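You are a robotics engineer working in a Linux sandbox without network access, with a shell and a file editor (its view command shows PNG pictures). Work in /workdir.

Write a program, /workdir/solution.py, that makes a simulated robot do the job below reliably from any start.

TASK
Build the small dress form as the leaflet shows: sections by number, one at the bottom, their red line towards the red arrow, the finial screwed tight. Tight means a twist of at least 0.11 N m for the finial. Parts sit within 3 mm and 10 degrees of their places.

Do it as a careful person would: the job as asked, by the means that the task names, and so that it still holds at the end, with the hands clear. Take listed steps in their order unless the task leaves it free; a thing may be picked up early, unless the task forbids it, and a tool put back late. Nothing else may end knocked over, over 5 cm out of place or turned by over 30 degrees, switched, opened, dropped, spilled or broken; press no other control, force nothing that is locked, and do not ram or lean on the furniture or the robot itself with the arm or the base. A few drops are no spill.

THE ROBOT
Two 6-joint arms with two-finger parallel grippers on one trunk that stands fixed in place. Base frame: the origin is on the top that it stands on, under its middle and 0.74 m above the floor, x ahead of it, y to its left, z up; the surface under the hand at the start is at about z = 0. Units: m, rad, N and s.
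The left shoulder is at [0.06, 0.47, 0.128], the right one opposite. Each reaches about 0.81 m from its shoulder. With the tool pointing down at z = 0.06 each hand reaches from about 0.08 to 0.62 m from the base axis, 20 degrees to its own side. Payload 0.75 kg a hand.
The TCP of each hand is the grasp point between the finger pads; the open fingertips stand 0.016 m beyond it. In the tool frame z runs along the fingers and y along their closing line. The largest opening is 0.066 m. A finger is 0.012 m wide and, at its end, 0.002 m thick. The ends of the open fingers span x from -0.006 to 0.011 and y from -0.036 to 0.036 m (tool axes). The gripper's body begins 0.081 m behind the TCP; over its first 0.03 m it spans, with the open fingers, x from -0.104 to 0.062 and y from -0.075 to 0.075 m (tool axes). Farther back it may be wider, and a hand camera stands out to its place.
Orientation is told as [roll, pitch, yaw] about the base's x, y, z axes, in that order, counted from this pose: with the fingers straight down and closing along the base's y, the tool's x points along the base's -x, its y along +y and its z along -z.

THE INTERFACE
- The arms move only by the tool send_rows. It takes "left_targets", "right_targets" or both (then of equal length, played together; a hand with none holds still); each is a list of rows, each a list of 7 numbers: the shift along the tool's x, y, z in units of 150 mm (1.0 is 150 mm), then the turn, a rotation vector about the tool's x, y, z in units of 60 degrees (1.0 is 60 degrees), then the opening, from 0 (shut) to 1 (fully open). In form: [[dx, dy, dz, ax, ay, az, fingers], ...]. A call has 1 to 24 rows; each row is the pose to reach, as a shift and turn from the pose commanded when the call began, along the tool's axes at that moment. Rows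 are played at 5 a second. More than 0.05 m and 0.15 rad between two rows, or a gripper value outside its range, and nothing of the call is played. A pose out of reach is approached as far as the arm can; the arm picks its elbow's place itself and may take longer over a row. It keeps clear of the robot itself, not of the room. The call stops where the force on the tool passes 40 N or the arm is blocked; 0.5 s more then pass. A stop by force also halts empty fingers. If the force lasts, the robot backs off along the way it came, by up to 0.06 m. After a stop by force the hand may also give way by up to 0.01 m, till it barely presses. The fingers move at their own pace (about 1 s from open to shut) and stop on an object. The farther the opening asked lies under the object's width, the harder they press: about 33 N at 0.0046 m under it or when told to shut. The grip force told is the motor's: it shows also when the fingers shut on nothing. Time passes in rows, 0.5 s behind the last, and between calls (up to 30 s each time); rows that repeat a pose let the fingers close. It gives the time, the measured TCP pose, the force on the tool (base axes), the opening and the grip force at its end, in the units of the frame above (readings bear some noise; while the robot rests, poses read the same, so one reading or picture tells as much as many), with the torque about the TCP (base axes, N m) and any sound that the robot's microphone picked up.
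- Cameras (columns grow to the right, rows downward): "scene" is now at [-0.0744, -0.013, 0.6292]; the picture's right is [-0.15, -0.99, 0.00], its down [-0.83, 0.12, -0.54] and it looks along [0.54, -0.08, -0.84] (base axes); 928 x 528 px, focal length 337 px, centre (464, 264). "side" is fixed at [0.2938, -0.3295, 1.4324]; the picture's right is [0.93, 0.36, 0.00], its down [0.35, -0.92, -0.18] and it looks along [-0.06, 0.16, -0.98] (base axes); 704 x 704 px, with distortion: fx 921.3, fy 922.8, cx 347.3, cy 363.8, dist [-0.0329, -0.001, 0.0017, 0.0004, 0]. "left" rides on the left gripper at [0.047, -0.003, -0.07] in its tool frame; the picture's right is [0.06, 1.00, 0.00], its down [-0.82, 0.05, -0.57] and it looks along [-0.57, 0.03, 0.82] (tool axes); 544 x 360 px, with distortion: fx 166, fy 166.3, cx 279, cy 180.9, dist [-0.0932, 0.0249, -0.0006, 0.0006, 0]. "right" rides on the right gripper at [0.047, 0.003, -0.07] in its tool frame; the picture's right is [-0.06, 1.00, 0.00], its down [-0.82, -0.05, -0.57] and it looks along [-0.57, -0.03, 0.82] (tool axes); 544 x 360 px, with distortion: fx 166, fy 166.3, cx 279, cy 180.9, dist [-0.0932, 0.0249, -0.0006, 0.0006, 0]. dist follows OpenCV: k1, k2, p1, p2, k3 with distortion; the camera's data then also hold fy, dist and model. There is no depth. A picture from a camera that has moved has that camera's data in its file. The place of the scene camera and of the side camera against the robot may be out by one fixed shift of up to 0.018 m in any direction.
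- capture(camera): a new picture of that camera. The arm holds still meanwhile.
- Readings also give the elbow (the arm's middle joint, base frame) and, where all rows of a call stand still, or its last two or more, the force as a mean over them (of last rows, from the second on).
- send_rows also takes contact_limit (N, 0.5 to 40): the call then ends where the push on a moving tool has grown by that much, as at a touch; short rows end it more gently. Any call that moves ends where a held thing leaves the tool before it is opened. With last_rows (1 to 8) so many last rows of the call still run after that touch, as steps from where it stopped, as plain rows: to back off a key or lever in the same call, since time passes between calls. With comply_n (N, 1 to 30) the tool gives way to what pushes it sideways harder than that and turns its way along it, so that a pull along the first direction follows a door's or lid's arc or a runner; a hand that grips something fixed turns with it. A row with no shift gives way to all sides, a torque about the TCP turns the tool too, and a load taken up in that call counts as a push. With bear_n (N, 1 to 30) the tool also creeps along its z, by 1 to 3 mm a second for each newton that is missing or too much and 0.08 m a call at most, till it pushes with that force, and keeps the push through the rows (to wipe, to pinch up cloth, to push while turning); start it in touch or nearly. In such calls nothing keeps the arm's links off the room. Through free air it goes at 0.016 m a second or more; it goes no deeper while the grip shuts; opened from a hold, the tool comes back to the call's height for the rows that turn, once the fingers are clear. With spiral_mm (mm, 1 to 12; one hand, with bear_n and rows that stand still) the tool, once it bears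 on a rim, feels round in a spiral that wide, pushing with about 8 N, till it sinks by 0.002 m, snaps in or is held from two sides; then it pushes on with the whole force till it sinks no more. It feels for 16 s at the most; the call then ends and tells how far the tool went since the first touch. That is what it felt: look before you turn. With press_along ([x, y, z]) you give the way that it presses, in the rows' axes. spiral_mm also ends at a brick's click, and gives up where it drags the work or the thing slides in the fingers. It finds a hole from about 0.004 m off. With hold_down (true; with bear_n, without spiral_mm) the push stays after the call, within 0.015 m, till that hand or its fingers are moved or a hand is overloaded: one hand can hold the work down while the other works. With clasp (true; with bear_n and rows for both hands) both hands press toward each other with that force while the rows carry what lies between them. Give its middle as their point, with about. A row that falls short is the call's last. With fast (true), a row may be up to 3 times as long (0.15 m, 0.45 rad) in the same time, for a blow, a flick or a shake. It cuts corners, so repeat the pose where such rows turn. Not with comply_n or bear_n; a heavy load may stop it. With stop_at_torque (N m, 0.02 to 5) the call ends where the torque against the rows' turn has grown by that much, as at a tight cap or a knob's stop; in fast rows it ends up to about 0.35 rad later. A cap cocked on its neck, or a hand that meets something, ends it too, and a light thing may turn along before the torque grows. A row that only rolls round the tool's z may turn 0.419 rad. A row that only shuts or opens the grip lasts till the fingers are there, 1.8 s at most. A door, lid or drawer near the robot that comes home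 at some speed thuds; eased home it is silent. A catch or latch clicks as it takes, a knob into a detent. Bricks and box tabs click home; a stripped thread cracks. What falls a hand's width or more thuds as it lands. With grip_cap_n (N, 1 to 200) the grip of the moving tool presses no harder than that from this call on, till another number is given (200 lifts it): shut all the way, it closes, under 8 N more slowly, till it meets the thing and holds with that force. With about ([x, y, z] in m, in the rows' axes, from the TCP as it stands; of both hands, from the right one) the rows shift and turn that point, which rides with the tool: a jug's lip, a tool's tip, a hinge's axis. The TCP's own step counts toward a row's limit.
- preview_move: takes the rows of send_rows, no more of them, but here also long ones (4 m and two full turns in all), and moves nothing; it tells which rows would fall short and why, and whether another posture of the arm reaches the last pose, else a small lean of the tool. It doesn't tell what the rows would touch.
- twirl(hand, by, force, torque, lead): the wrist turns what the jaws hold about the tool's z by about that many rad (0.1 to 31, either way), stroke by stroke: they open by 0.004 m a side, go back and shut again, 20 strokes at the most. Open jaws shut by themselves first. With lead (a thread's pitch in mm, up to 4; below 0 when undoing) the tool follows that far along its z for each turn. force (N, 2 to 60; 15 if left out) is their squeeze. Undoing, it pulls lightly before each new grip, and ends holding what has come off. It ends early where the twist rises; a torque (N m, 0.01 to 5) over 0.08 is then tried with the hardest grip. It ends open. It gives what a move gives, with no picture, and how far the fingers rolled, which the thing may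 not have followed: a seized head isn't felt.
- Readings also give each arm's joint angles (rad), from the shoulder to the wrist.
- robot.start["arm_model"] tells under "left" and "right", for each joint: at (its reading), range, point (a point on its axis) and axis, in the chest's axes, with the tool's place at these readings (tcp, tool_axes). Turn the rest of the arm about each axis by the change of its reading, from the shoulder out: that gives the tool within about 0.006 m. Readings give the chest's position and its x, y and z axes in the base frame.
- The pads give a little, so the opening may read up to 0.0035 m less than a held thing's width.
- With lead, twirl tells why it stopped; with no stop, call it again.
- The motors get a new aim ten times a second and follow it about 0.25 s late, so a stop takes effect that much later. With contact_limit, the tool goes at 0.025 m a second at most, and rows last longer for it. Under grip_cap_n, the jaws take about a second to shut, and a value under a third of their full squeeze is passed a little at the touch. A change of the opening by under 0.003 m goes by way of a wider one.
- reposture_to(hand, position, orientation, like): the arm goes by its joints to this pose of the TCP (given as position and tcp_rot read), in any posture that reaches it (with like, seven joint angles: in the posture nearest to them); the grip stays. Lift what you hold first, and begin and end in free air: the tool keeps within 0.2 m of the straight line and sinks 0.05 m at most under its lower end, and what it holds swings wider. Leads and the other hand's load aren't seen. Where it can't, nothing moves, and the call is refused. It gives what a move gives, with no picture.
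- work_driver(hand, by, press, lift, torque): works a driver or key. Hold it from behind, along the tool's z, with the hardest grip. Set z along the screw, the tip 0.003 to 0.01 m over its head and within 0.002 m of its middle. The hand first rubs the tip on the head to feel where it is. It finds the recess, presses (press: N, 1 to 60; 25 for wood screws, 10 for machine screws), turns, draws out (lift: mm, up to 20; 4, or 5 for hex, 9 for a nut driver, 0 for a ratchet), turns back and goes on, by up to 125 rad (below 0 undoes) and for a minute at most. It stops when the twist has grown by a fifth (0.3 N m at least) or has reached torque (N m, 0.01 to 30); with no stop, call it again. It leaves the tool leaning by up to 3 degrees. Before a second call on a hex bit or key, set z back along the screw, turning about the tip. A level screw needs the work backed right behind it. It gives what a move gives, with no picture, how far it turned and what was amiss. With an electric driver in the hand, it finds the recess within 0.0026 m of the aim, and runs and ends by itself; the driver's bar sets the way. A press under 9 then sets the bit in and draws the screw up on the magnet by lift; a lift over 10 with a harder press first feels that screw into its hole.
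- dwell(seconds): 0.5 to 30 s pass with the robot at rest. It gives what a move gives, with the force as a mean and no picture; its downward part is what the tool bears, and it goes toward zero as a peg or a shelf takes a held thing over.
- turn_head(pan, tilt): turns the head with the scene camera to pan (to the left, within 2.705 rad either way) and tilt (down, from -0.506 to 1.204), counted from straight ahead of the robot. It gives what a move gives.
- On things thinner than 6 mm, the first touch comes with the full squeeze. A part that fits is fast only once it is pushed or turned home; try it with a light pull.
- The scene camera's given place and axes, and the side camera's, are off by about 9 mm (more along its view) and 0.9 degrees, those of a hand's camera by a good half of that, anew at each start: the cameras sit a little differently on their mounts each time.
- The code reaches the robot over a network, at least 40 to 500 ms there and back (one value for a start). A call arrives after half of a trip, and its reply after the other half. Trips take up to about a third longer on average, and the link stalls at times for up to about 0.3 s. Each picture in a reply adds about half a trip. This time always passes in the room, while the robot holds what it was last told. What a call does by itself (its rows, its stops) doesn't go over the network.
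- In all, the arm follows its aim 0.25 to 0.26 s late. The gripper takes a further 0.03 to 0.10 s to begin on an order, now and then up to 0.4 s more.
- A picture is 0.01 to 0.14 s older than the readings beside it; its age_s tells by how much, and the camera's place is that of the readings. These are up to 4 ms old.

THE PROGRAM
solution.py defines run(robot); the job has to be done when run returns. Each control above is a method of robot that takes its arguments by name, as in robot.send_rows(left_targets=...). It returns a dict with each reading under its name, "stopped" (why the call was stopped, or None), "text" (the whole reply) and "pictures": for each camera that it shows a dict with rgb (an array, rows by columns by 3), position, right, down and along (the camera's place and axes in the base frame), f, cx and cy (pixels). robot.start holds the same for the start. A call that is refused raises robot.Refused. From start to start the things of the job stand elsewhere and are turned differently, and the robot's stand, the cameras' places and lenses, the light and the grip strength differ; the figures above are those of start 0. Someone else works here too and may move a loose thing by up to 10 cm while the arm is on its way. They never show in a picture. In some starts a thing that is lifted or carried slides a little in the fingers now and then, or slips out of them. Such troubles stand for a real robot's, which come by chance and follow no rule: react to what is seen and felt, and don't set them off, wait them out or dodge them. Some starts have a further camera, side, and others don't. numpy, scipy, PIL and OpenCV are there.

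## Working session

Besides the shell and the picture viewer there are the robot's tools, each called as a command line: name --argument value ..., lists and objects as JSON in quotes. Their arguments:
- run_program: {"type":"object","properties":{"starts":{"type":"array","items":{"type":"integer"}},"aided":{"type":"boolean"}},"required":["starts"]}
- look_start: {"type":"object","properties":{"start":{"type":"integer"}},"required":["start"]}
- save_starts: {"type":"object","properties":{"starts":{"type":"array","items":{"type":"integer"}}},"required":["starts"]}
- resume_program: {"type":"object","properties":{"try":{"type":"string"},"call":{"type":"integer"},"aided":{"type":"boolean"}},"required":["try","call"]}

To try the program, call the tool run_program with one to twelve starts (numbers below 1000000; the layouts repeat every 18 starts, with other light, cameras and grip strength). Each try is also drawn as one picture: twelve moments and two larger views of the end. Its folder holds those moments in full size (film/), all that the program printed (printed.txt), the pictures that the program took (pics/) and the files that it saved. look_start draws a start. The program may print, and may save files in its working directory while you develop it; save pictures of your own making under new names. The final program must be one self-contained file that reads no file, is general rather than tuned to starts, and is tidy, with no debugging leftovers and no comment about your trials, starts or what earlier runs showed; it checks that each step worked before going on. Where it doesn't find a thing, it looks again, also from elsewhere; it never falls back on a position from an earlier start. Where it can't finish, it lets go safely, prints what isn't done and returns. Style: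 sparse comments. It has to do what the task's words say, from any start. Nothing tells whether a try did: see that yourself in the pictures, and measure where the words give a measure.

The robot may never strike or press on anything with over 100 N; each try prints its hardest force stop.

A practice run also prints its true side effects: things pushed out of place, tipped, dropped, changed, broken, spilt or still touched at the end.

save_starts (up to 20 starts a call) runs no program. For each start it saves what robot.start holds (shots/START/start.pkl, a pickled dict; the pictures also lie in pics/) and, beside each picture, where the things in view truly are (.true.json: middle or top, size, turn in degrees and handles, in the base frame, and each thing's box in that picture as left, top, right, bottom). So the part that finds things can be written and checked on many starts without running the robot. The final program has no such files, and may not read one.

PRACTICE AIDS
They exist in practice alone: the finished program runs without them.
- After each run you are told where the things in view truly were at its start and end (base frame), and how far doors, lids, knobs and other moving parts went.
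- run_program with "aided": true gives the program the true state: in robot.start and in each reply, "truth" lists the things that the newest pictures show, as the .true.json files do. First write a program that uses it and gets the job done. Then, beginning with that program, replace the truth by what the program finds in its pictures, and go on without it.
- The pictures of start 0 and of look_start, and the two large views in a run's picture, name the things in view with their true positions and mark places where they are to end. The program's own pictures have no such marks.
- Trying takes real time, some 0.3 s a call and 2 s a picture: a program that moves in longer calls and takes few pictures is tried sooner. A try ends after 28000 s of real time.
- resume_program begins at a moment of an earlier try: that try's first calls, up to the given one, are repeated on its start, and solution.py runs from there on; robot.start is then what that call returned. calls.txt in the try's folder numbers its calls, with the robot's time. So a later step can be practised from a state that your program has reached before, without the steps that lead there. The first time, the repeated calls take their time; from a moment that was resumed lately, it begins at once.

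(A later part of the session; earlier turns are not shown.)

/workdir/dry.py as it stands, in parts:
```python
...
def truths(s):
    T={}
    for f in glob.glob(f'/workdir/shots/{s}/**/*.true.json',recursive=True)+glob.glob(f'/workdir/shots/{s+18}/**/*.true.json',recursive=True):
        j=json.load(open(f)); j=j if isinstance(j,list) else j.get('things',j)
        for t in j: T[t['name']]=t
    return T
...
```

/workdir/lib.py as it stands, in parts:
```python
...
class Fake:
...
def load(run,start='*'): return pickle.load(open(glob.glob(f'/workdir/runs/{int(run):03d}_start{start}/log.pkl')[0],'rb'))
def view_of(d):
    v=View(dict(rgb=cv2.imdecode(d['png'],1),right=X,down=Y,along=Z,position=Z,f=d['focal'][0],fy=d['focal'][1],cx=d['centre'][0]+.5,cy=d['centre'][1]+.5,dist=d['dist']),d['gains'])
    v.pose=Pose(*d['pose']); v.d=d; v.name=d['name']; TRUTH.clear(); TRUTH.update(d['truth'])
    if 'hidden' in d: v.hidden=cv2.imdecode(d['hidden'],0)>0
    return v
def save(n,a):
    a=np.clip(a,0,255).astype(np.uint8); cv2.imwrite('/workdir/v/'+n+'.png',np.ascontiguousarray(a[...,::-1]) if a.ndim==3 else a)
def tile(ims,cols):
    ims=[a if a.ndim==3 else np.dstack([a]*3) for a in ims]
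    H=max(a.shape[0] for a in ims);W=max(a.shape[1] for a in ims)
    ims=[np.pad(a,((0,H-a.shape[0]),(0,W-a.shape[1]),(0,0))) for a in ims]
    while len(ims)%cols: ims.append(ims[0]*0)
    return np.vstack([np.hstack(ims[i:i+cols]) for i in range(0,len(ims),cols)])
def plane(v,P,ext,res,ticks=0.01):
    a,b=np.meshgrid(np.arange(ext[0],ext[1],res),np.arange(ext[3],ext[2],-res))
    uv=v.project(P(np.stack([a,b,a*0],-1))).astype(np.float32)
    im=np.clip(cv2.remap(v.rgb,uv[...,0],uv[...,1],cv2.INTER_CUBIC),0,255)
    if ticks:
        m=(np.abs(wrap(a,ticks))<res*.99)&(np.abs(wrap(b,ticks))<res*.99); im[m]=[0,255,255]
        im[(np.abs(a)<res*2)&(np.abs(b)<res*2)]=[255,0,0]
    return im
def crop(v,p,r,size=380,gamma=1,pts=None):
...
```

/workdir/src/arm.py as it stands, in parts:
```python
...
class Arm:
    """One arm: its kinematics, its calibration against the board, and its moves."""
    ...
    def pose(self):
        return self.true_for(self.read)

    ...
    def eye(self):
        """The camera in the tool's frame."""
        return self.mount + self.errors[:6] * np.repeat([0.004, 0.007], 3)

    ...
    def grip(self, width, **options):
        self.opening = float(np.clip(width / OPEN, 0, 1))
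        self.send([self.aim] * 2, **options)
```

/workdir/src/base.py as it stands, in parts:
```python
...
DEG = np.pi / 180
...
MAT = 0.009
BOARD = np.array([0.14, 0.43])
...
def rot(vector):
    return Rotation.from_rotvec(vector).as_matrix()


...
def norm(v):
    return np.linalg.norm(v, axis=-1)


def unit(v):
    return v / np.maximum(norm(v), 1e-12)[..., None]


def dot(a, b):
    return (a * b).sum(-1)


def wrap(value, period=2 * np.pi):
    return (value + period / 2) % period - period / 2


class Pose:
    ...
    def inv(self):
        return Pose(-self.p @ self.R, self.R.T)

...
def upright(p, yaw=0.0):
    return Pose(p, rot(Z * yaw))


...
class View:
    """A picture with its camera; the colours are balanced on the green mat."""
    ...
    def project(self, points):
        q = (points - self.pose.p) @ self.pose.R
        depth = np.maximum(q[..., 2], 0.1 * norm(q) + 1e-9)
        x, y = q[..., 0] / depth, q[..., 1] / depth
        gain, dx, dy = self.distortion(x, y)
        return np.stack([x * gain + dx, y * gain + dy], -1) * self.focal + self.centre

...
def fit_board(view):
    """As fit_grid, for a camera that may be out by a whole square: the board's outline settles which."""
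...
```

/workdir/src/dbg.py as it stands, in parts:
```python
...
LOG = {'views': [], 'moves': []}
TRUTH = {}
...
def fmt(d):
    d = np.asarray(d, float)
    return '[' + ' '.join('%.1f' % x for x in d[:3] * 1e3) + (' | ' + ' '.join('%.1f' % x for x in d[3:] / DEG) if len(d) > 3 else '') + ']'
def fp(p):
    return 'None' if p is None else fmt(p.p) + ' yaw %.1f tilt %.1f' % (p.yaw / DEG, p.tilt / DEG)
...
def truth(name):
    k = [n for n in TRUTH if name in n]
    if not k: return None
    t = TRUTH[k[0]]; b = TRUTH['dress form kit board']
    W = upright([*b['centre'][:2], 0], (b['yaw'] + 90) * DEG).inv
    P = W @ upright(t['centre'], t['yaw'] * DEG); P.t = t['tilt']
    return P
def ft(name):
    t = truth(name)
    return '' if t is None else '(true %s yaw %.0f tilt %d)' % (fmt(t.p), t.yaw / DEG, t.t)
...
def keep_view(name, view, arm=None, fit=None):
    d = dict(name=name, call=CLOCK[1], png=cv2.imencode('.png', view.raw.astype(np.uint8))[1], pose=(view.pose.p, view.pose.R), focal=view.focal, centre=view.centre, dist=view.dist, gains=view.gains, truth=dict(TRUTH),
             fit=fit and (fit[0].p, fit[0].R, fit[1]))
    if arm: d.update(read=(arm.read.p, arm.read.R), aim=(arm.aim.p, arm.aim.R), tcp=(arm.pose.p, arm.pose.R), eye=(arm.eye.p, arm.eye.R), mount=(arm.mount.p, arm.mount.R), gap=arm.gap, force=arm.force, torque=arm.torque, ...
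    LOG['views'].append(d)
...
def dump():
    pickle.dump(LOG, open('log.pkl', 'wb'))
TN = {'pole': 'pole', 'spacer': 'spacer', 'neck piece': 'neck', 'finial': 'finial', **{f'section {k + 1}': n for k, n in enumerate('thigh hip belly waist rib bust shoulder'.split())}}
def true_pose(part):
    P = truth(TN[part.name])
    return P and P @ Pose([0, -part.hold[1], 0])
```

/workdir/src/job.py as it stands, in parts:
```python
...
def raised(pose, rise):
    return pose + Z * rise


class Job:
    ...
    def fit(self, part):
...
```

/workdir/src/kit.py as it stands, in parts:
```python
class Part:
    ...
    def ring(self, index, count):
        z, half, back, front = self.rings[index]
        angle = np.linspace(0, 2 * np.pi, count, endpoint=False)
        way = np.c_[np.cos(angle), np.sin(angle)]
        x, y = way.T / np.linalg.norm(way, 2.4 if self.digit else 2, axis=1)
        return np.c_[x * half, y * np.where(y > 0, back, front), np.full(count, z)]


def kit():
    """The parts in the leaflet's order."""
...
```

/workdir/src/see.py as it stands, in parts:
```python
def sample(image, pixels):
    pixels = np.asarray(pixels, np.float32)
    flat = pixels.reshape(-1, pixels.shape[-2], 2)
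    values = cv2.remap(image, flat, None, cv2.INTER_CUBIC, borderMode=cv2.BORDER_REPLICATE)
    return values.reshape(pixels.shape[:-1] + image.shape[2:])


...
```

```bash
cd /workdir
cat > mk.py <<'E'
from lib import *
from dry import truths
out=[]
for s in range(38):
    f=Fake(s);TRUTH.clear();TRUTH.update(truths(s%18));base=Pose([*-np.array(TRUTH['dress form kit board']['centre'][:2]),0])
    for n in('scene','left','right'):
        v=View(f.start['pictures'][n]);v.pose=base@v.told;r=fit_board(v)
        if not r: print(s,n,'none');continue
        v.pose=r[0];keep_view(n,v,Arm(f,n,base) if n!='scene' else None);LOG['views'][-1]['start']=s
os.makedirs('runs/000_start0',exist_ok=True);pickle.dump(LOG,open('runs/000_start0/log.pkl','wb'))
E
python3 mk.py; cat > t5.py <<'E'
from lib import *
L=load(0);ims=[]
for d in L['views']:
    if d['name']=='scene' and d['start'] in (1,20,3,24,12,16):
        ims.append(plane(view_of(d),upright([0,0,.031],-90*DEG),(-.6,.6,-.3,.3),.0015,0))
save('a',tile(ims,2))
E
python3 t5.py
```

```text
(no output)
```

View /workdir/v/a.png

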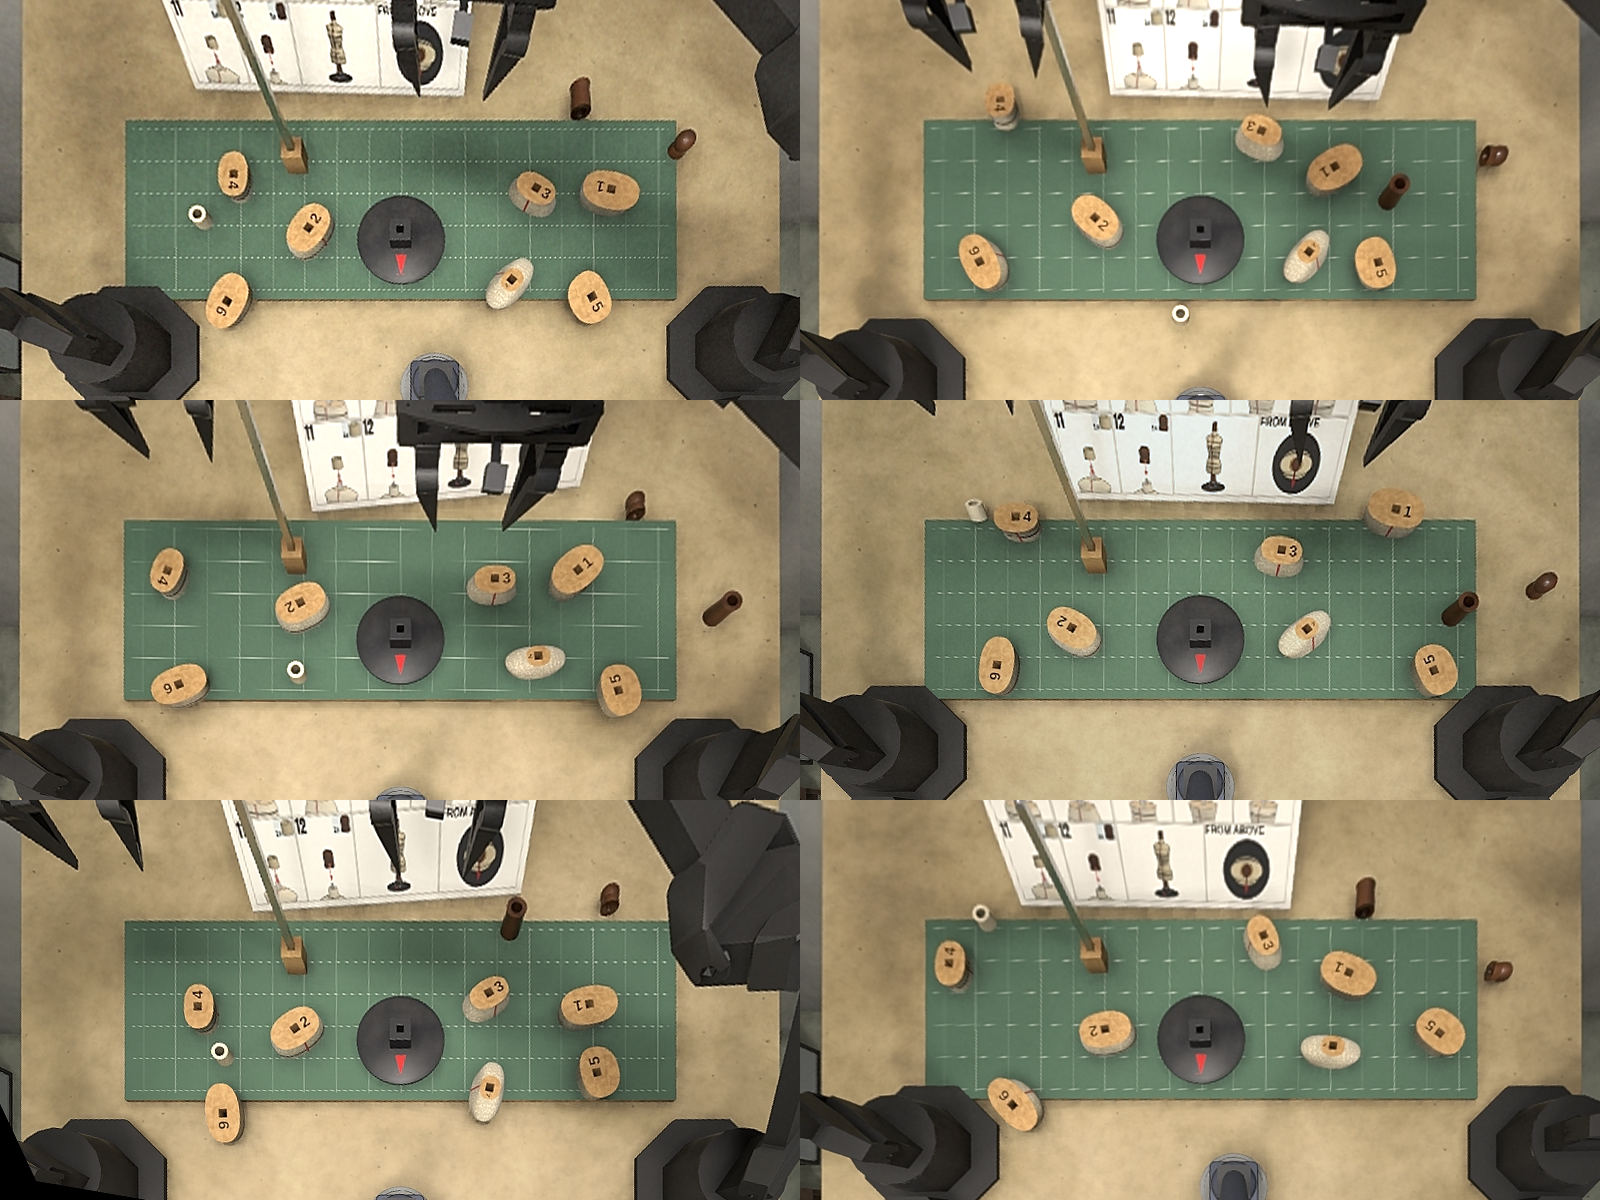

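```bash
cd /workdir && cat > t5.py <<'E'
from lib import *
from collections import defaultdict
K=kit();C=defaultdict(list)
for d in load(0)['views']:
    v=view_of(d);g='S' if v.name=='scene' else 'H'
    def add(n,p):
        u=v.project(np.atleast_2d(p))
        if (u>2).all() and (u<np.array(v.rgb.shape[1::-1])-3).all() and (g=='S' or u[:,1].max()<165): C[n,g].append(np.median(sample(v.rgb,u),0))
    for p in K[1:]:
        P=true_pose(p)
        if not P or truth(TN[p.name]).t: continue
        e=unit((v.pose.p-P.p)*[1,1,0])
        if p.digit and p.digit<7: add('wood',P([[-.02,0,.011],[-.015,.01,.011],[0,-.013,.011]]))
        if p.digit==7: add('fabric',P([[-.03,0,.005],[.03,0,.005]]))
        if p.digit==3: r=P(p.ring(0,40)*.5+p.ring(1,40)*.5); add('side',r[np.argsort(-r@e)[:5]])
        if not p.digit: add(p.name,P.p+e*.0125)
        if p.name[0]=='n': add('necktop',P(p.ring(1,8)*[.8,.8,1]))
    for y in(-.35,.35): add('table',[.2,y,0]);add('table',[0,y*1.4,0]);add('table',[-.18,y*.3,0])
    add('foot',[-.05,.04,.02]);add('arrow',[-.095,0,.02])
for k in sorted(C):
    c=np.log(np.maximum(C[k],0)+8);f=np.c_[c[:,0]-c[:,1],c[:,1]-c[:,2]]
    print(k,len(c),'rg',np.percentile(f[:,0],[5,50,95]),'gb',np.percentile(f[:,1],[5,50,95]),'R',np.percentile(np.array(C[k])[:,0],[5,50,95]).round())
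L=load(13);ims=[]
for d in L['views']:
    w=d.get('what')
    if w and w[0]=='inspect' and w[1] in('spacer','neck piece','finial') or w==('placed','neck piece') or w==('placed','section 3'):
        v=view_of(d);p=[p for p in K if p.name==w[1]][0];P=true_pose(p).p;e=unit((v.pose.p-P)*[1,1,0])
        ims.append(crop(v,P,45,360,.6) if w[0]=='inspect' else v.rgb[::-1,::-1][:,92:-92])
    if w==('beside','finial') and d['name']!='scene': ims.append(crop(view_of(d),Pose(*d['tcp']).p,60,360,.5))
save('a',tile(ims,3))
E
python3 t5.py
```

```text
('arrow', 'H') 48 rg [0.66 0.9  1.08] gb [0.01 0.03 0.05] R [182. 231. 252.]
('arrow', 'S') 38 rg [0.9  1.07 1.15] gb [0.02 0.03 0.05] R [204. 236. 249.]
('fabric', 'H') 22 rg [-0.    0.08  0.08] gb [0.11 0.16 0.18] R [189. 220. 229.]
('fabric', 'S') 36 rg [0.03 0.08 0.09] gb [0.14 0.16 0.17] R [211. 228. 244.]
('finial', 'H') 26 rg [0.21 0.32 0.37] gb [0.29 0.4  0.45] R [35. 52. 66.]
('finial', 'S') 28 rg [0.29 0.36 0.42] gb [0.37 0.46 0.54] R [45. 55. 69.]
('foot', 'H') 69 rg [0.01 0.02 0.04] gb [0.01 0.02 0.04] R [ 75.  95. 130.]
('foot', 'S') 38 rg [0.01 0.03 0.04] gb [-0.    0.02  0.04] R [71. 75. 78.]
('neck piece', 'H') 44 rg [0.03 0.07 0.1 ] gb [0.13 0.21 0.31] R [ 58. 114. 155.]
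('neck piece', 'S') 36 rg [0.01 0.08 0.12] gb [0.18 0.2  0.24] R [113. 148. 177.]
('necktop', 'H') 30 rg [-0.03  0.05  0.08] gb [0.03 0.14 0.17] R [182. 228. 275.]
('necktop', 'S') 36 rg [-0.    0.06  0.08] gb [0.09 0.14 0.17] R [209. 264. 315.]
('side', 'H') 71 rg [0.05 0.07 0.09] gb [0.15 0.19 0.21] R [120. 149. 180.]
('side', 'S') 38 rg [0.07 0.08 0.09] gb [0.16 0.18 0.2 ] R [141. 165. 189.]
('spacer', 'H') 19 rg [0.17 0.29 0.35] gb [0.29 0.39 0.48] R [36. 53. 68.]
('spacer', 'S') 31 rg [0.25 0.32 0.37] gb [0.32 0.4  0.46] R [45. 67. 98.]
('table', 'H') 112 rg [0.1  0.12 0.14] gb [0.22 0.27 0.3 ] R [110. 171. 223.]
('table', 'S') 228 rg [0.11 0.12 0.15] gb [0.24 0.27 0.31] R [152. 187. 231.]
('wood', 'H') 236 rg [0.14 0.24 0.26] gb [0.35 0.4  0.43] R [166. 195. 232.]
('wood', 'S') 199 rg [0.22 0.24 0.27] gb [0.38 0.41 0.43] R [172. 205. 240.]
```

View /workdir/v/a.png

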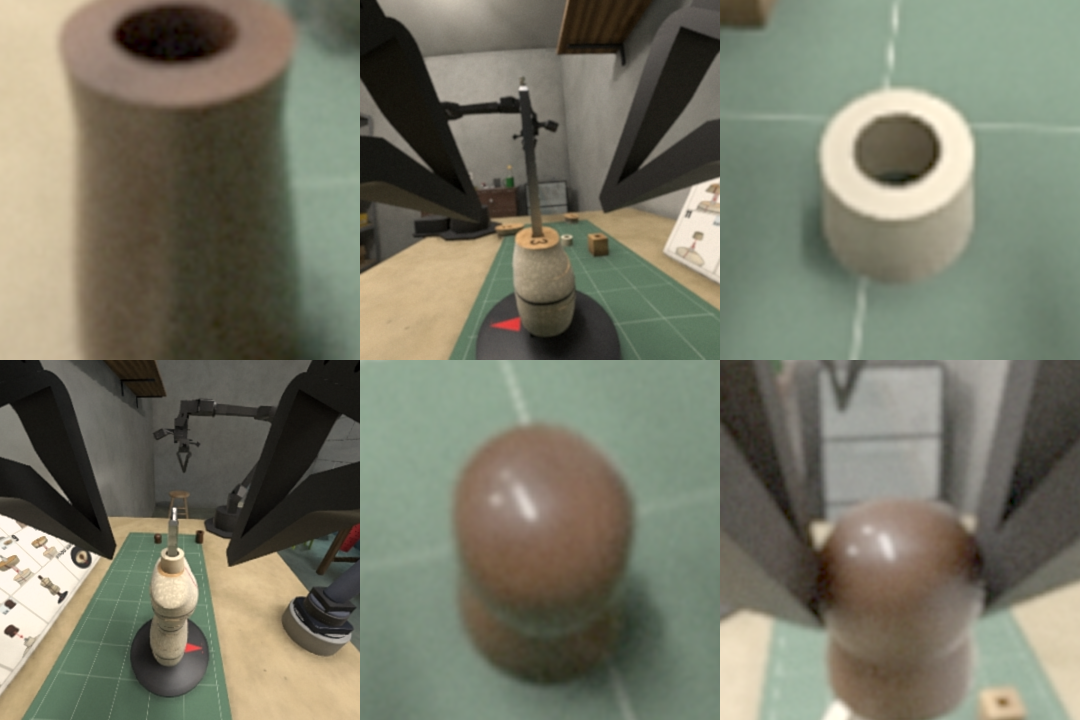

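```bash
cd /workdir
cat > t5.py <<'E'
from lib import *
K=kit();ims=[]
D=[d for r in (0,13,7) for d in load(r)['views'] if d['name']!='scene']
for p in K[2:9]:
    best=[]
    for d in D:
        TRUTH.clear();TRUTH.update(d['truth']);P=true_pose(p)
        if not P or truth(TN[p.name]).t or P.p[2]>.025: continue
        c=Pose(*d['pose']);q=c.inv(P.p);e=c.p-P.p
        if q[2]>0 and abs(q[0]/q[2])<.5 and -1<q[1]/q[2]<.1: best.append((norm(e)**2/e[2],d))
    d=min(best,key=lambda b:b[0])[1];v=view_of(d);P=true_pose(p)
    ims.append(plane(v,raised(P,.011),(-.01,.03,-.015,.015),.0001,.005))
save('a',tile(ims,4))
E
python3 t5.py
```

```text
(no output)
```

View /workdir/v/a.png

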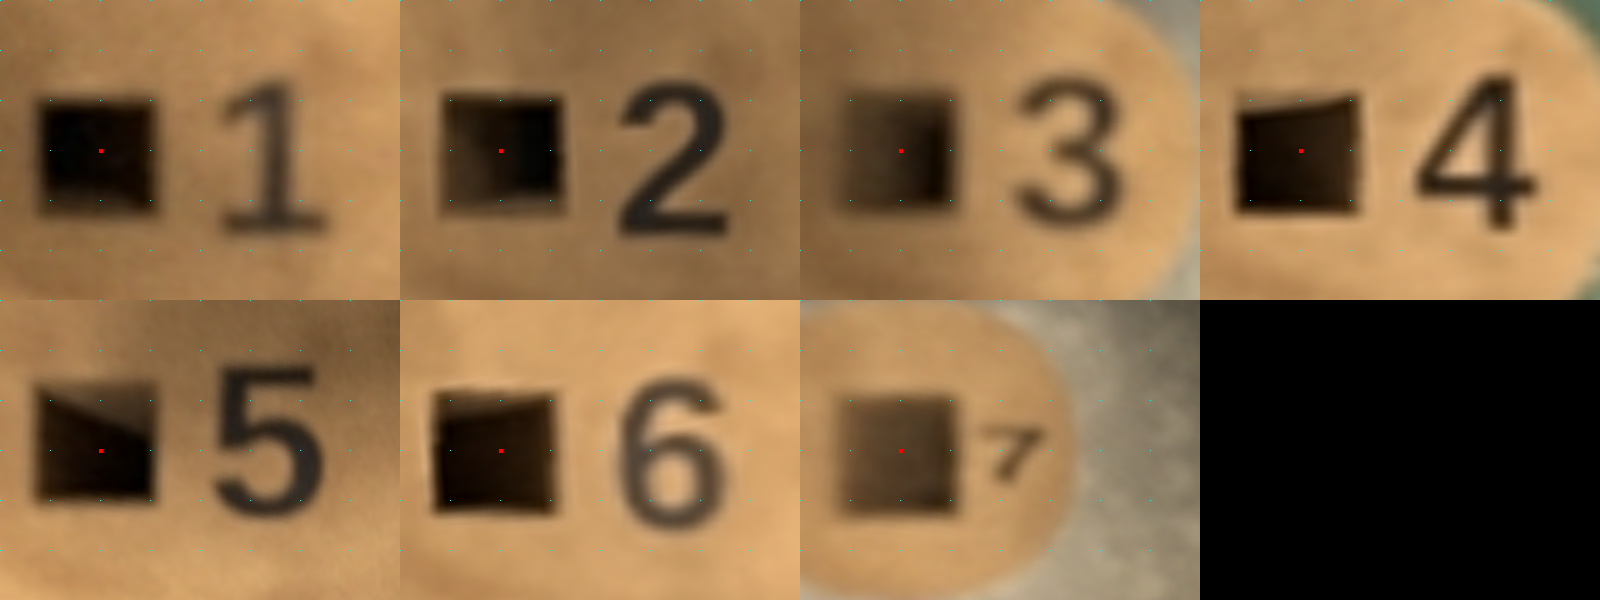

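```bash
cd /workdir && cat > src/kit.py <<'E'
WOOD, CLOTH, BROWN, HOLE, INK, METAL = range(6)
DIGITS = {
    1: [(12.8, 4.2), (18, 6.9), (18, -6.9), (12.5, -6.9), (22.8, -6.9)],
    2: [(12.7, 3.6), (14.2, 5.9), (17.2, 6.4), (20.2, 5.4), (20.9, 2.9), (18.7, -0.6), (14.7, -3.6), (12.7, -7),
        (22.2, -7)],
    3: [(12.8, 4.4), (17.1, 6.6), (20.8, 4.7), (19.8, 1.2), (15.8, 0.2), (20.3, -1), (21.1, -4.3), (17.3, -6.6),
        (12.5, -4.3)],
    4: [(23.8, -3.4), (12.5, -3.4), (20.3, 7.3), (20.3, -7.5)],
    5: [(21.6, 6.5), (13.8, 6.5), (13.3, 0.2), (17.8, 1.4), (21.1, -0.8), (20.8, -4.8), (17.1, -6.5), (12.8, -4.3)],
    6: [(21.7, 4.5), (18.3, 6.6), (14.5, 4.2), (13.7, -1.8), (15.5, -6), (19, -6.6), (21.7, -3.8), (20.8, 0.2),
        (18, 1), (14.5, -0.8)],
    7: [(8.2, 2.4), (14.2, 2.4), (10.5, -2.6)],
}


def trace(corners, count):
    """Evenly spaced points along a line of corners, with their tangents."""
    corners = np.array(corners, float)
    gone = np.r_[0, np.cumsum(norm(np.diff(corners, axis=0)))]
    at = (np.arange(count) + 0.5) * gone[-1] / count
    index = np.searchsorted(gone, at) - 1
    tangents = unit(np.diff(corners, axis=0))[index]
    return corners[index] + tangents * (at - gone[index])[:, None], tangents


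class Part:
    """A piece of the kit, with its origin half way up its hole and its red line towards -y.

    Its rings are (height, half length, back, front) or (height, radius), in mm.
    """

    def __init__(self, name, side, rings, digit=None, bore=0, hold=13):
        self.name, self.side, self.digit, self.bore = name, side, digit, bore / 1000
        self.rings = np.array([ring + ring[-1:] * (4 - len(ring)) for ring in rings]) / 1000
        self.height = self.rings[-1, 0]
        self.reach, back, front = self.rings[:, 1:].max(0)
        self.width = back + front
        self.hold = np.array([0, (back - front) / 2, hold / 1000 - self.height / 2])
        angle = np.linspace(0, 2 * np.pi, 48, endpoint=False)
        self.circle = np.c_[np.cos(angle), np.sin(angle), 0 * angle]
        x, y, _ = self.circle.T / np.linalg.norm(self.circle, 2.4 if digit else 2, axis=1)
        self.mesh = np.array([np.c_[x * half, y * np.where(y > 0, back, front), 0 * x + z - self.height / 2]
                              for z, half, back, front in self.rings])
        self.cloud = self.mesh[[0, len(rings) // 2, -1], ::4].reshape(-1, 3)
        self.pose = None

    def outline(self, eye):
        """Points on the edges that the eye sees, their tangents, and what lies inside them."""
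        mesh, top = self.mesh, Z * self.height / 2
        around = unit(np.roll(mesh, -1, 1) - np.roll(mesh, 1, 1))
        up = np.diff(mesh, axis=0)
        facing = dot(np.cross(around[1:] + around[:-1], up), eye - mesh[1:]) > 0
        seen = np.vstack([np.full(48, eye[2] < -top[2]), facing, np.full(48, eye[2] > top[2])])
        rims = seen[1:] != seen[:-1]
        flanks = facing & ~(np.roll(facing, 1, 1) & np.roll(facing, -1, 1))
        groups = [(*trace([p, p + step], int(norm(step) / self.reach * 7) + 1), 0 * top, self.side)
                  for p, step in zip(mesh[:-1][flanks], up[flanks])]
        if eye[2] > top[2] and self.digit:
            rims[-1] = False
            square = [top + [x * 0.006, y * 0.006, 0] for x, y in ((1, 1), (-1, 1), (-1, -1), (1, -1), (1, 1))]
            digit = [top + [x / 1000, y / 1000, 0] for x, y in DIGITS[self.digit]]
            groups += [(mesh[-1], around[-1], top, WOOD), (*trace(square, 24), top, HOLE), (*trace(digit, 30), top, INK)]
        if abs(eye[2]) > top[2] + 0.2 * norm(eye) and self.bore:
            end = top * np.sign(eye[2])
            groups.append((self.circle[::2] * self.bore / 2 + end, around[0, ::2], end, HOLE))
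        groups.append((mesh[rims], around[rims], 0 * top, self.side))
        return (np.vstack([points for points, *_ in groups]),
                np.vstack([t * np.sign(dot(np.cross(t, p - inner), eye - p))[:, None] for p, t, inner, _ in groups]),
                np.concatenate([np.full(len(points), kind) for points, *_, kind in groups]))


def kit():
    """The parts in the leaflet's order."""
    faces = FACES
    sections = [Part(f'section {k}', CLOTH, [(0, *faces[k - 1]), *MIDS[k], (22, *faces[k])], k) for k in range(1, 8)]
    return [Part('pole', METAL, [(0, 5), (247, 5)], hold=58),
            Part('spacer', BROWN, [(0, 15), (8, 13.5), (32, 13.5), (40, 15)], bore=16, hold=22), *sections,
            Part('neck piece', CLOTH, [(0, 13.5), (18, 12.5)], bore=15, hold=12),
            Part('finial', BROWN, [(0, 13), (8, 11), (14, 13), (19, 13.5), (24, 12.5), (29, 9), (32, 3)], hold=19)]
FACES = [(40, 28, 25), (42.5, 30.5, 26.7), (39, 26, 25.7), (31, 20, 22), (33, 20.7, 23.5), (38.5, 24, 33.2), (42.5, 25, 26), (17.7, 16, 14.5)]
MIDS = {k: [] for k in range(8)}; MIDS[7] = [(8, 45, 24, 24), (15, 36, 20, 20)]
E
cat > src/see.py <<'E'
def sample(image, pixels):
    pixels = np.asarray(pixels, np.float32)
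    values = cv2.remap(image, pixels.reshape(-1, pixels.shape[-2], 2), None, cv2.INTER_CUBIC)
    return np.maximum(values, 0).reshape(pixels.shape[:-1] + image.shape[2:])


def ramp(value, low, high):
    return np.clip((value - low) / (high - low), 0, 1)


def contrast(a, b):
    """From 0 to 1, how much two colours differ."""
    change = np.log((a + 40) / (b + 40))
    size = norm(2.5 * change - 1.5 * change.mean(-1, keepdims=True))
    return size / (size + 0.3)


def likeness(colours):
    """How much the colours are like the wood, the cloth and the brown of the parts."""
    r, g, b = np.moveaxis(np.log(colours + 8), -1, 0)
    red = colours[..., 0]
    return np.array([ramp(r - b, 0.42, 0.56) * ramp(red, 70, 110) * ramp(r - g, 0.5, 0.36),
                     ramp(r - b, 0.37, 0.3) * ramp(r - b, 0.04, 0.14) * ramp(red, 30, 60),
                     ramp(r - b, 0.2, 0.45) * np.maximum(ramp(red, 120, 90), ramp(r - g, 0.28, 0.36))])


def evidence(view, pose, outline, reach, count):
    """How much an edge of the right kind shows at shifts of up to reach metres across each point of an outline."""
    points, tangents, kinds = outline(pose.inv(view.pose.p))
    pixels = view.project(pose(points))
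    across = unit(view.project(pose(points + 1e-4 * tangents)) - pixels)[:, ::-1] * [1, -1]
    zoom = view.focal[0] / np.median(norm(pose(points) - view.pose.p))
    shifts = np.linspace(-reach, reach, count) * zoom
    deep = max(1.7, 0.0025 * zoom)
    far_in, near_in, on, near_out, far_out = [sample(view.rgb, pixels[:, None] + across[:, None] * (shifts + k)[:, None])
                                              for k in (-deep, -0.9, 0, 0.9, deep)]
    table = contrast(near_in, near_out)
    for kind in set(kinds):
        mine = kinds == kind
        inside, outside = far_in[mine], far_out[mine]
        if kind <= BROWN:
            table[mine] *= (0.25 + 0.75 * likeness(inside)[kind]) * (1 - 0.6 * likeness(outside)[kind])
        elif kind == HOLE:
            table[mine] *= near_in[mine, :, 0] < near_out[mine, :, 0]
        elif kind == INK:
            darker = np.log((np.sqrt(inside * outside)[..., 0] + 20) / (on[mine, :, 0] + 20))
            table[mine] = darker / (np.abs(darker) + 0.25)
    return table * (np.minimum(far_in, far_out).sum(-1) > 0), points, across / (shifts[1] - shifts[0])


def fit_edges(sights, pose, spread, scopes=(1.0, 0.4)):
    """Moves a model till its edges lie on those of the pictures; gives how well it fits, and the pose.

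    A sight is a view and the function that gives the model's outline.
    """
    random = np.random.default_rng(0)
    first, spread = pose, np.array(spread, float)
    for scope in scopes:
        tables, slopes = [], []
        for view, outline in sights:
            table, points, across = evidence(view, pose, outline, scope * (0.004 + 2.5 * spread[:3].max()), 101)
            shifted = np.array([view.project((pose + step / 100)(points)) for step in np.diag(spread)])
            slopes.append(100 * dot(shifted - view.project(pose(points)), across))
            tables.append(table)
        table, slope = np.vstack(tables), np.hstack(slopes)
        table[:, [0, -1]] = 0
        moved = (pose - first) / np.maximum(spread, 1e-3)
        middle, cover = np.zeros(6), np.eye(6) * scope ** 2
        for _ in range(16):
            steps = random.multivariate_normal(middle, cover, 400)
            fits = table[np.arange(len(table)), np.clip(steps @ slope + 50.5, 0, 100).astype(int)].mean(1)
            fits -= 0.002 * norm(steps + moved) ** 2
            best = steps[np.argsort(-fits)[:24]]
            middle, cover = best.mean(0), 0.2 * cover + 0.8 * (best - middle).T @ (best - middle) / len(best)
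        pose = pose + middle * spread
    return fits.max(), pose


def pole_edges(low, high, end=False):
    """The outline of a stretch of the pole; heights count from its lower end, which is the origin."""
    def outline(eye):
        corners = [np.array([x, y, 0]) for x in (-0.005, 0.005) for y in (-0.005, 0.005)]
        corners.sort(key=lambda c: np.cross(eye, c)[2] / dot(eye[:2] - c[:2], eye[:2]))
        lines = [trace([c + Z * low, c + Z * high], 40) for c in (corners[0], corners[-1])]
        if end:
            lines.append(trace([corners[0] + 0.0015 * Z, corners[-1] + 0.0015 * Z], 12))
        points, tangents = map(np.vstack, zip(*lines))
        return points, tangents, np.full(len(points), METAL)
    return outline


def spots(view, part):
    """Places, on a level through the part, where a picture may show a part of its sort."""
    level = 0.031 if part.digit else 0.02
    places = np.stack(np.meshgrid(np.arange(-0.36, 0.4, 0.002), np.arange(-0.7, 0.7, 0.002), [level]), -1)[:, :, 0]
    colours = sample(view.rgb, view.project(places))
    blur = lambda image, size: cv2.GaussianBlur(image.astype(np.float32), (0, 0), size)
    if part.digit:
        red = colours[..., 0] + 10
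        strength = 2.5 * (1 - blur(red, 1.6) / cv2.morphologyEx(red, cv2.MORPH_CLOSE, np.ones((9, 9))))
        strength *= blur(likeness(colours)[WOOD], 5)
    else:
        like = likeness(colours)[part.side] * ramp(np.log((colours[..., 0] + 8) / (colours[..., 1] + 8)), 0.8, 0.6)
        strength = 2 * (blur(like, 4) - blur(like, 12))
    peaks = (strength == ndimage.maximum_filter(strength, 21)) & (strength > 0.35)
    peaks &= norm(places - view.pose.p) < 3 * view.pose.p[2] + 0.1
    return places[peaks][np.argsort(-strength[peaks])[:12]]


def rests(part, pose, eye, mark):
    """The ways in which a part may rest on the board, the table or the edge, a mark on it staying in line of sight."""
    points = part.mesh.reshape(-1, 3) @ pose.R.T
    depth = -points[:, 2].min()
    sight = pose(mark) - eye
    axis = np.argmax(np.abs(pose.p[:2]) - BOARD)
    out = np.eye(3)[axis] * np.sign(pose.p[axis])
    beyond, extent = pose.p @ out - BOARD[axis], (points[points[:, 2] < 0.002 - depth] @ out).max()
    ways = [(MAT, 0)] * bool(beyond < 0.012) + [(0, 0)] * bool(beyond > extent - 0.015)
    if -0.008 < beyond < extent + 0.005 and extent > 0.008:
        slope = MAT / (max(beyond, 0.004) + extent)
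        ways.append((slope * extent, np.arctan(slope)))
    for height, tilt in ways:
        rest = Pose([*pose.p[:2], height + depth], rot(np.cross(Z, out) * tilt) @ pose.R)
        yield rest + (eye + sight * (rest(mark)[2] - eye[2]) / sight[2] - rest(mark))


def match(view, part, spot):
    """The best fit of a part at a spot, as (quality, pose)."""
    mark = Z * part.height / 2 * bool(part.digit)
    if part.digit:
        turns = rot(np.outer(np.arange(0, 360, 15) * DEG, Z))
    else:
        turns = [np.eye(3), *rot(np.outer(np.arange(0, 180 if part.bore else 360, 30) * DEG, Z)) @ rot(Y * np.pi / 2)]
    poses = [rest for R in turns for rest in rests(part, Pose(spot - mark, R), view.pose.p, mark)]
    poses.sort(key=lambda pose: -evidence(view, pose, part.outline, 0.002, 5)[0].max(1).mean())
    chosen = [pose for pose in poses if pose.tilt < 1][:2] + [pose for pose in poses if pose.tilt > 1][:3]
    return max((refit([view], part, pose, 0.004) for pose in chosen), key=lambda fit: fit[0])


def refit(views, part, pose, doubt):
    loose = abs(wrap(pose.tilt, np.pi / 2)) > 3 * DEG
    spread = [doubt, doubt] + ([0.0015, 0.07, 0.07] if loose else [0.0004, 0.008, 0.008]) + [doubt * 40]
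    return fit_edges([(view, part.outline) for view in views], pose, spread)


def find_parts(view, parts):
    """The parts that a picture shows, as {part: (quality, pose)}."""
    places, fits, found = {}, [], {}
    for part in parts:
        sort = bool(part.digit), part.side
        if sort not in places:
            places[sort] = spots(view, part)
        fits += [(*match(view, part, spot), part) for spot in places[sort]]
    LOG['fits'] = [(q, p.p, p.R, part.name) for q, p, part in fits]  #D
    for quality, pose, part in sorted(fits, key=lambda fit: -fit[0]):
        if quality > 0.2 and part not in found and all(
                norm(pose.p - other.p) > 0.4 * (part.width + rival.width) for rival, (_, other) in found.items()):
            found[part] = quality, pose
    return found
E
cat > ev.py <<'E'
from lib import *
K=kit()
def err(p,P):
    T=true_pose(p);t=truth(TN[p.name]).t
    return (P.p-T.p)*1e3, wrap(P.yaw-T.yaw)/DEG*bool(p.digit), P.tilt/DEG-t
if __name__=='__main__':
  for d in load(0)['views']:
    if d['name']!='scene' or d['start'] not in list(map(int,sys.argv[1:])): continue
    v=view_of(d);t=time.time();F=find_parts(v,K[1:]);o=[]
    for p in K[1:]:
        if p not in F: o.append('MISS');continue
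        q,P=F[p];e,y,tl=err(p,P)
        riv=max([f[0] for f in LOG['fits'] if f[3]!=p.name and norm(f[1]-P.p)<.02]+[0]);els=max([f[0] for f in LOG['fits'] if f[3]==p.name and min(norm(f[1]-true_pose(k).p) for k in K[1:])>.03]+[0])
        o.append('%.0f/%.0f/%.0f'%(q*100,riv*100,els*100)+('' if norm(e)<4 and abs(y)<6 and abs(tl)<8 else ' BAD%s %.0f %.0f'%(e.round(),y,tl)))
    print(d['start'],'%.0fs'%(time.time()-t),' '.join(o))
E
export OMP_NUM_THREADS=1; python3 ev.py 0 1 2 3 & python3 ev.py 4 6 12 16; wait
```

```text
4 9s 72/55/30 62/42/19 62/41/18 61/41/21 64/44/23 64/45/22 59/44/19 61/32/27 64/0/43 77/56/39 BAD[-14.   5.   8.] 0 -0
6 9s 69/54/26 65/42/16 63/40/18 65/42/18 65/43/22 65/41/19 62/52/19 58/27/25 66/0/38 40/26/32 BAD[-2.  8.  1.] -0 -1
12 9s 80/62/30 68/50/21 66/49/21 67/46/22 69/47/27 65/48/23 67/49/22 65/33/28 71/0/44 78/56/40 BAD[-14.   6.   9.] 0 -0
16 9s 59/58/31 BAD[ 4. -3. -5.] 0 90 62/43/19 64/45/20 70/44/21 63/43/25 70/49/20 71/54/16 65/34/26 63/0/38 78/48/37
0 9s 38/58/35 BAD[-5.  6.  0.] 0 0 62/45/21 59/44/18 61/43/22 59/40/23 60/42/22 64/49/18 60/31/30 63/0/54 76/36/40 BAD[-2.  4. -2.] -0 90
1 10s 75/65/34 70/44/23 71/49/22 68/44/23 69/50/25 79/47/23 67/53/22 63/33/30 75/0/37 76/55/38
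2 9s 73/63/32 68/44/19 68/46/18 67/46/21 69/48/22 68/48/22 63/48/17 63/33/26 69/0/45 80/58/34 BAD[-7.  1.  1.] -0 -1
3 9s 73/59/32 64/44/0 63/45/0 61/42/0 54/40/0 63/45/0 66/49/0 63/33/0 40/0/40 BAD[368. 173.   4.] 0 90 73/55/41 BAD[-8. 13.  9.] 0 -0
```

```bash
cd /workdir && cat > t5.py <<'E'
from ev import *
ims=[];D={d['start']:d for d in load(0)['views'] if d['name']=='scene'}
for s,k in((4,10),(6,10),(12,10),(16,1),(0,1),(0,10),(2,10),(3,9),(3,10),(1,1)):
    v=view_of(D[s]);p=K[k];T=true_pose(p);S=spots(v,p);sp=S[np.argmin(norm(S-T.p))];q,P=match(v,p,sp);print(s,p.name,fmt(sp-T.p),round(q,2),fp(P),ft(TN[p.name]))
    ims.append(crop(v,T.p,18,300,.6,np.vstack([P(p.outline(P.inv(v.pose.p))[0]),T.p])))
save('a',tile(ims,5))
E
python3 t5.py
```

```text
4 finial [-11.0 3.0 6.0] 0.77 [146.8 -316.4 22.4] yaw 172.2 tilt 90.0 (true [161.0 -321.0 14.0] yaw 90 tilt 90)
6 finial [-10.0 17.0 7.0] 0.4 [51.6 -453.0 13.6] yaw 25.1 tilt 89.9 (true [54.0 -461.0 13.0] yaw 176 tilt 91)
12 finial [-11.0 5.0 6.0] 0.78 [145.1 -357.1 22.5] yaw 174.2 tilt 90.0 (true [159.0 -363.0 14.0] yaw 92 tilt 90)
16 spacer [-3.0 4.0 -9.0] 0.59 [-9.3 -393.5 24.1] yaw 149.0 tilt 89.9 (true [-13.0 -390.0 29.0] yaw 38 tilt 0)
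0 spacer [-7.0 9.0 0.0] 0.38 [-189.8 -262.6 20.0] yaw -4.1 tilt 0.2 (true [-185.0 -269.0 20.0] yaw -94 tilt 0)
0 finial [-7.0 13.0 4.0] 0.76 [-112.7 -474.8 13.5] yaw 55.0 tilt 90.0 (true [-111.0 -479.0 16.0] yaw 179 tilt 0)
2 finial [-15.0 6.0 7.0] 0.8 [163.8 -322.6 13.5] yaw -69.7 tilt 90.0 (true [171.0 -324.0 13.0] yaw 88 tilt 91)
3 neck piece [107.0 103.0 11.0] 0.24 [-54.3 141.7 22.5] yaw 156.5 tilt 90.0 (true [-165.0 31.0 9.0] yaw 3 tilt 0)
3 finial [-8.0 13.0 6.0] 0.73 [72.3 -442.1 22.6] yaw 153.1 tilt 90.0 (true [80.0 -455.0 14.0] yaw 0 tilt 90)
1 spacer [5.0 3.0 5.0] 0.75 [166.4 -276.4 14.8] yaw -174.1 tilt 90.0 (true [167.0 -277.0 15.0] yaw 92 tilt 90)
```

View /workdir/v/a.png

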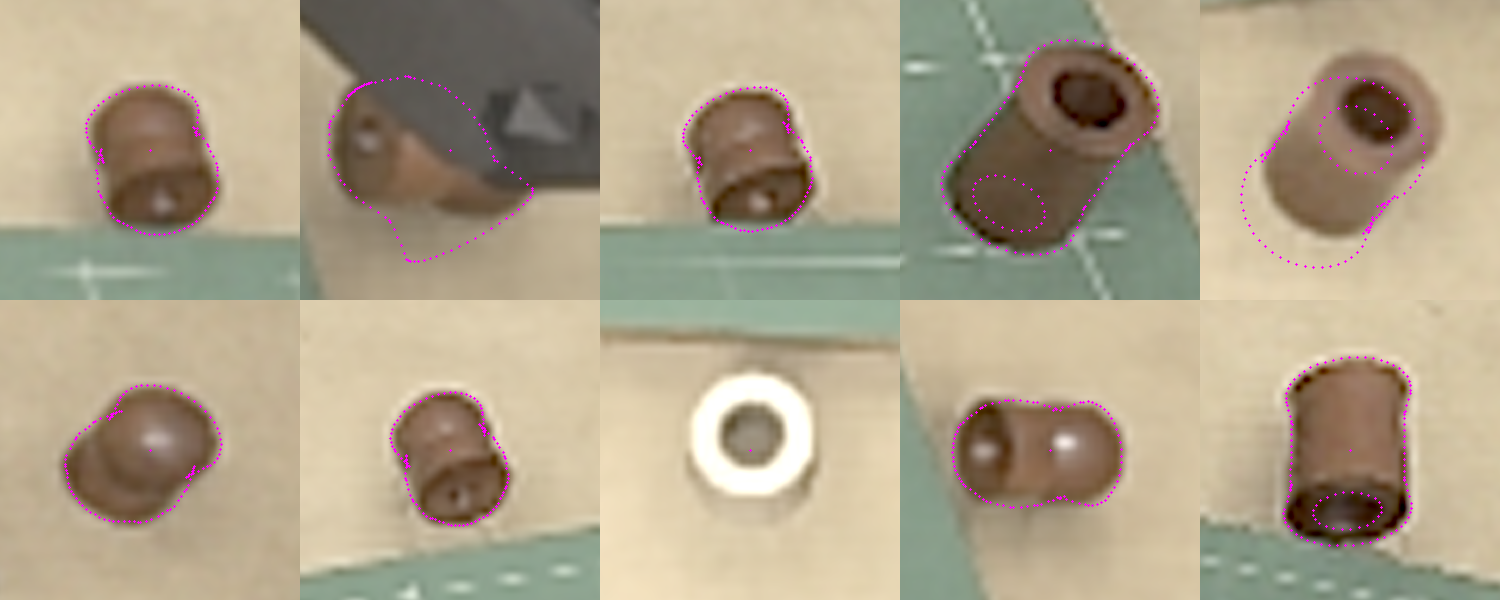

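```bash
cd /workdir && cat > t5.py <<'E'
from ev import *
ims=[]
for d in load(13)['views']:
    w=d.get('what')
    if w and w[0]=='beside' and d['name']!='scene' and w[1]!='spacer' or w and w[0]=='inspect' and w[1] in('finial','section 7','spacer'):
        v=view_of(d);p=[p for p in K if p.name==w[1]][0];T=true_pose(p)
        q,P=fit_edges([(v,p.outline)],T,[.001,.001,.001,.02,.02,.02]);print(w,round(q,2),fmt(P-T))
        ims.append(crop(v,T.p,max(p.width*1500,50) if w[0]=='beside' else 60,390,.6,P(p.outline(P.inv(v.pose.p))[0])))
save('a',tile(ims,4))
E
python3 t5.py
```

```text
('inspect', 'spacer') 0.44 [0.2 0.5 -0.4 | -1.0 0.3 -0.1]
('beside', 'section 1') 0.32 [0.2 -0.9 1.3 | -0.2 0.4 0.2]
('beside', 'section 2') 0.31 [0.1 0.5 -0.0 | -0.8 0.2 0.0]
('beside', 'section 3') 0.34 [-0.4 1.1 -2.0 | -0.1 -0.6 0.3]
('beside', 'section 4') 0.57 [1.1 0.2 -1.3 | -0.3 -0.4 -0.5]
('beside', 'section 5') 0.55 [0.8 -0.1 -1.0 | 2.3 1.8 0.6]
('beside', 'section 6') 0.57 [0.9 0.0 -0.8 | 0.9 1.1 0.3]
('inspect', 'section 7') 0.52 [-0.1 0.4 0.8 | -0.4 -0.5 -0.4]
('beside', 'section 7') 0.49 [1.1 0.4 -1.2 | 0.5 -0.9 -0.5]
('beside', 'neck piece') 0.49 [1.2 1.3 -1.0 | -0.4 1.5 0.0]
('inspect', 'finial') 0.46 [0.1 0.0 1.5 | -1.2 0.1 0.1]
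('beside', 'finial') 0.4 [0.4 -0.5 0.4 | -0.1 -1.7 -0.0]
```

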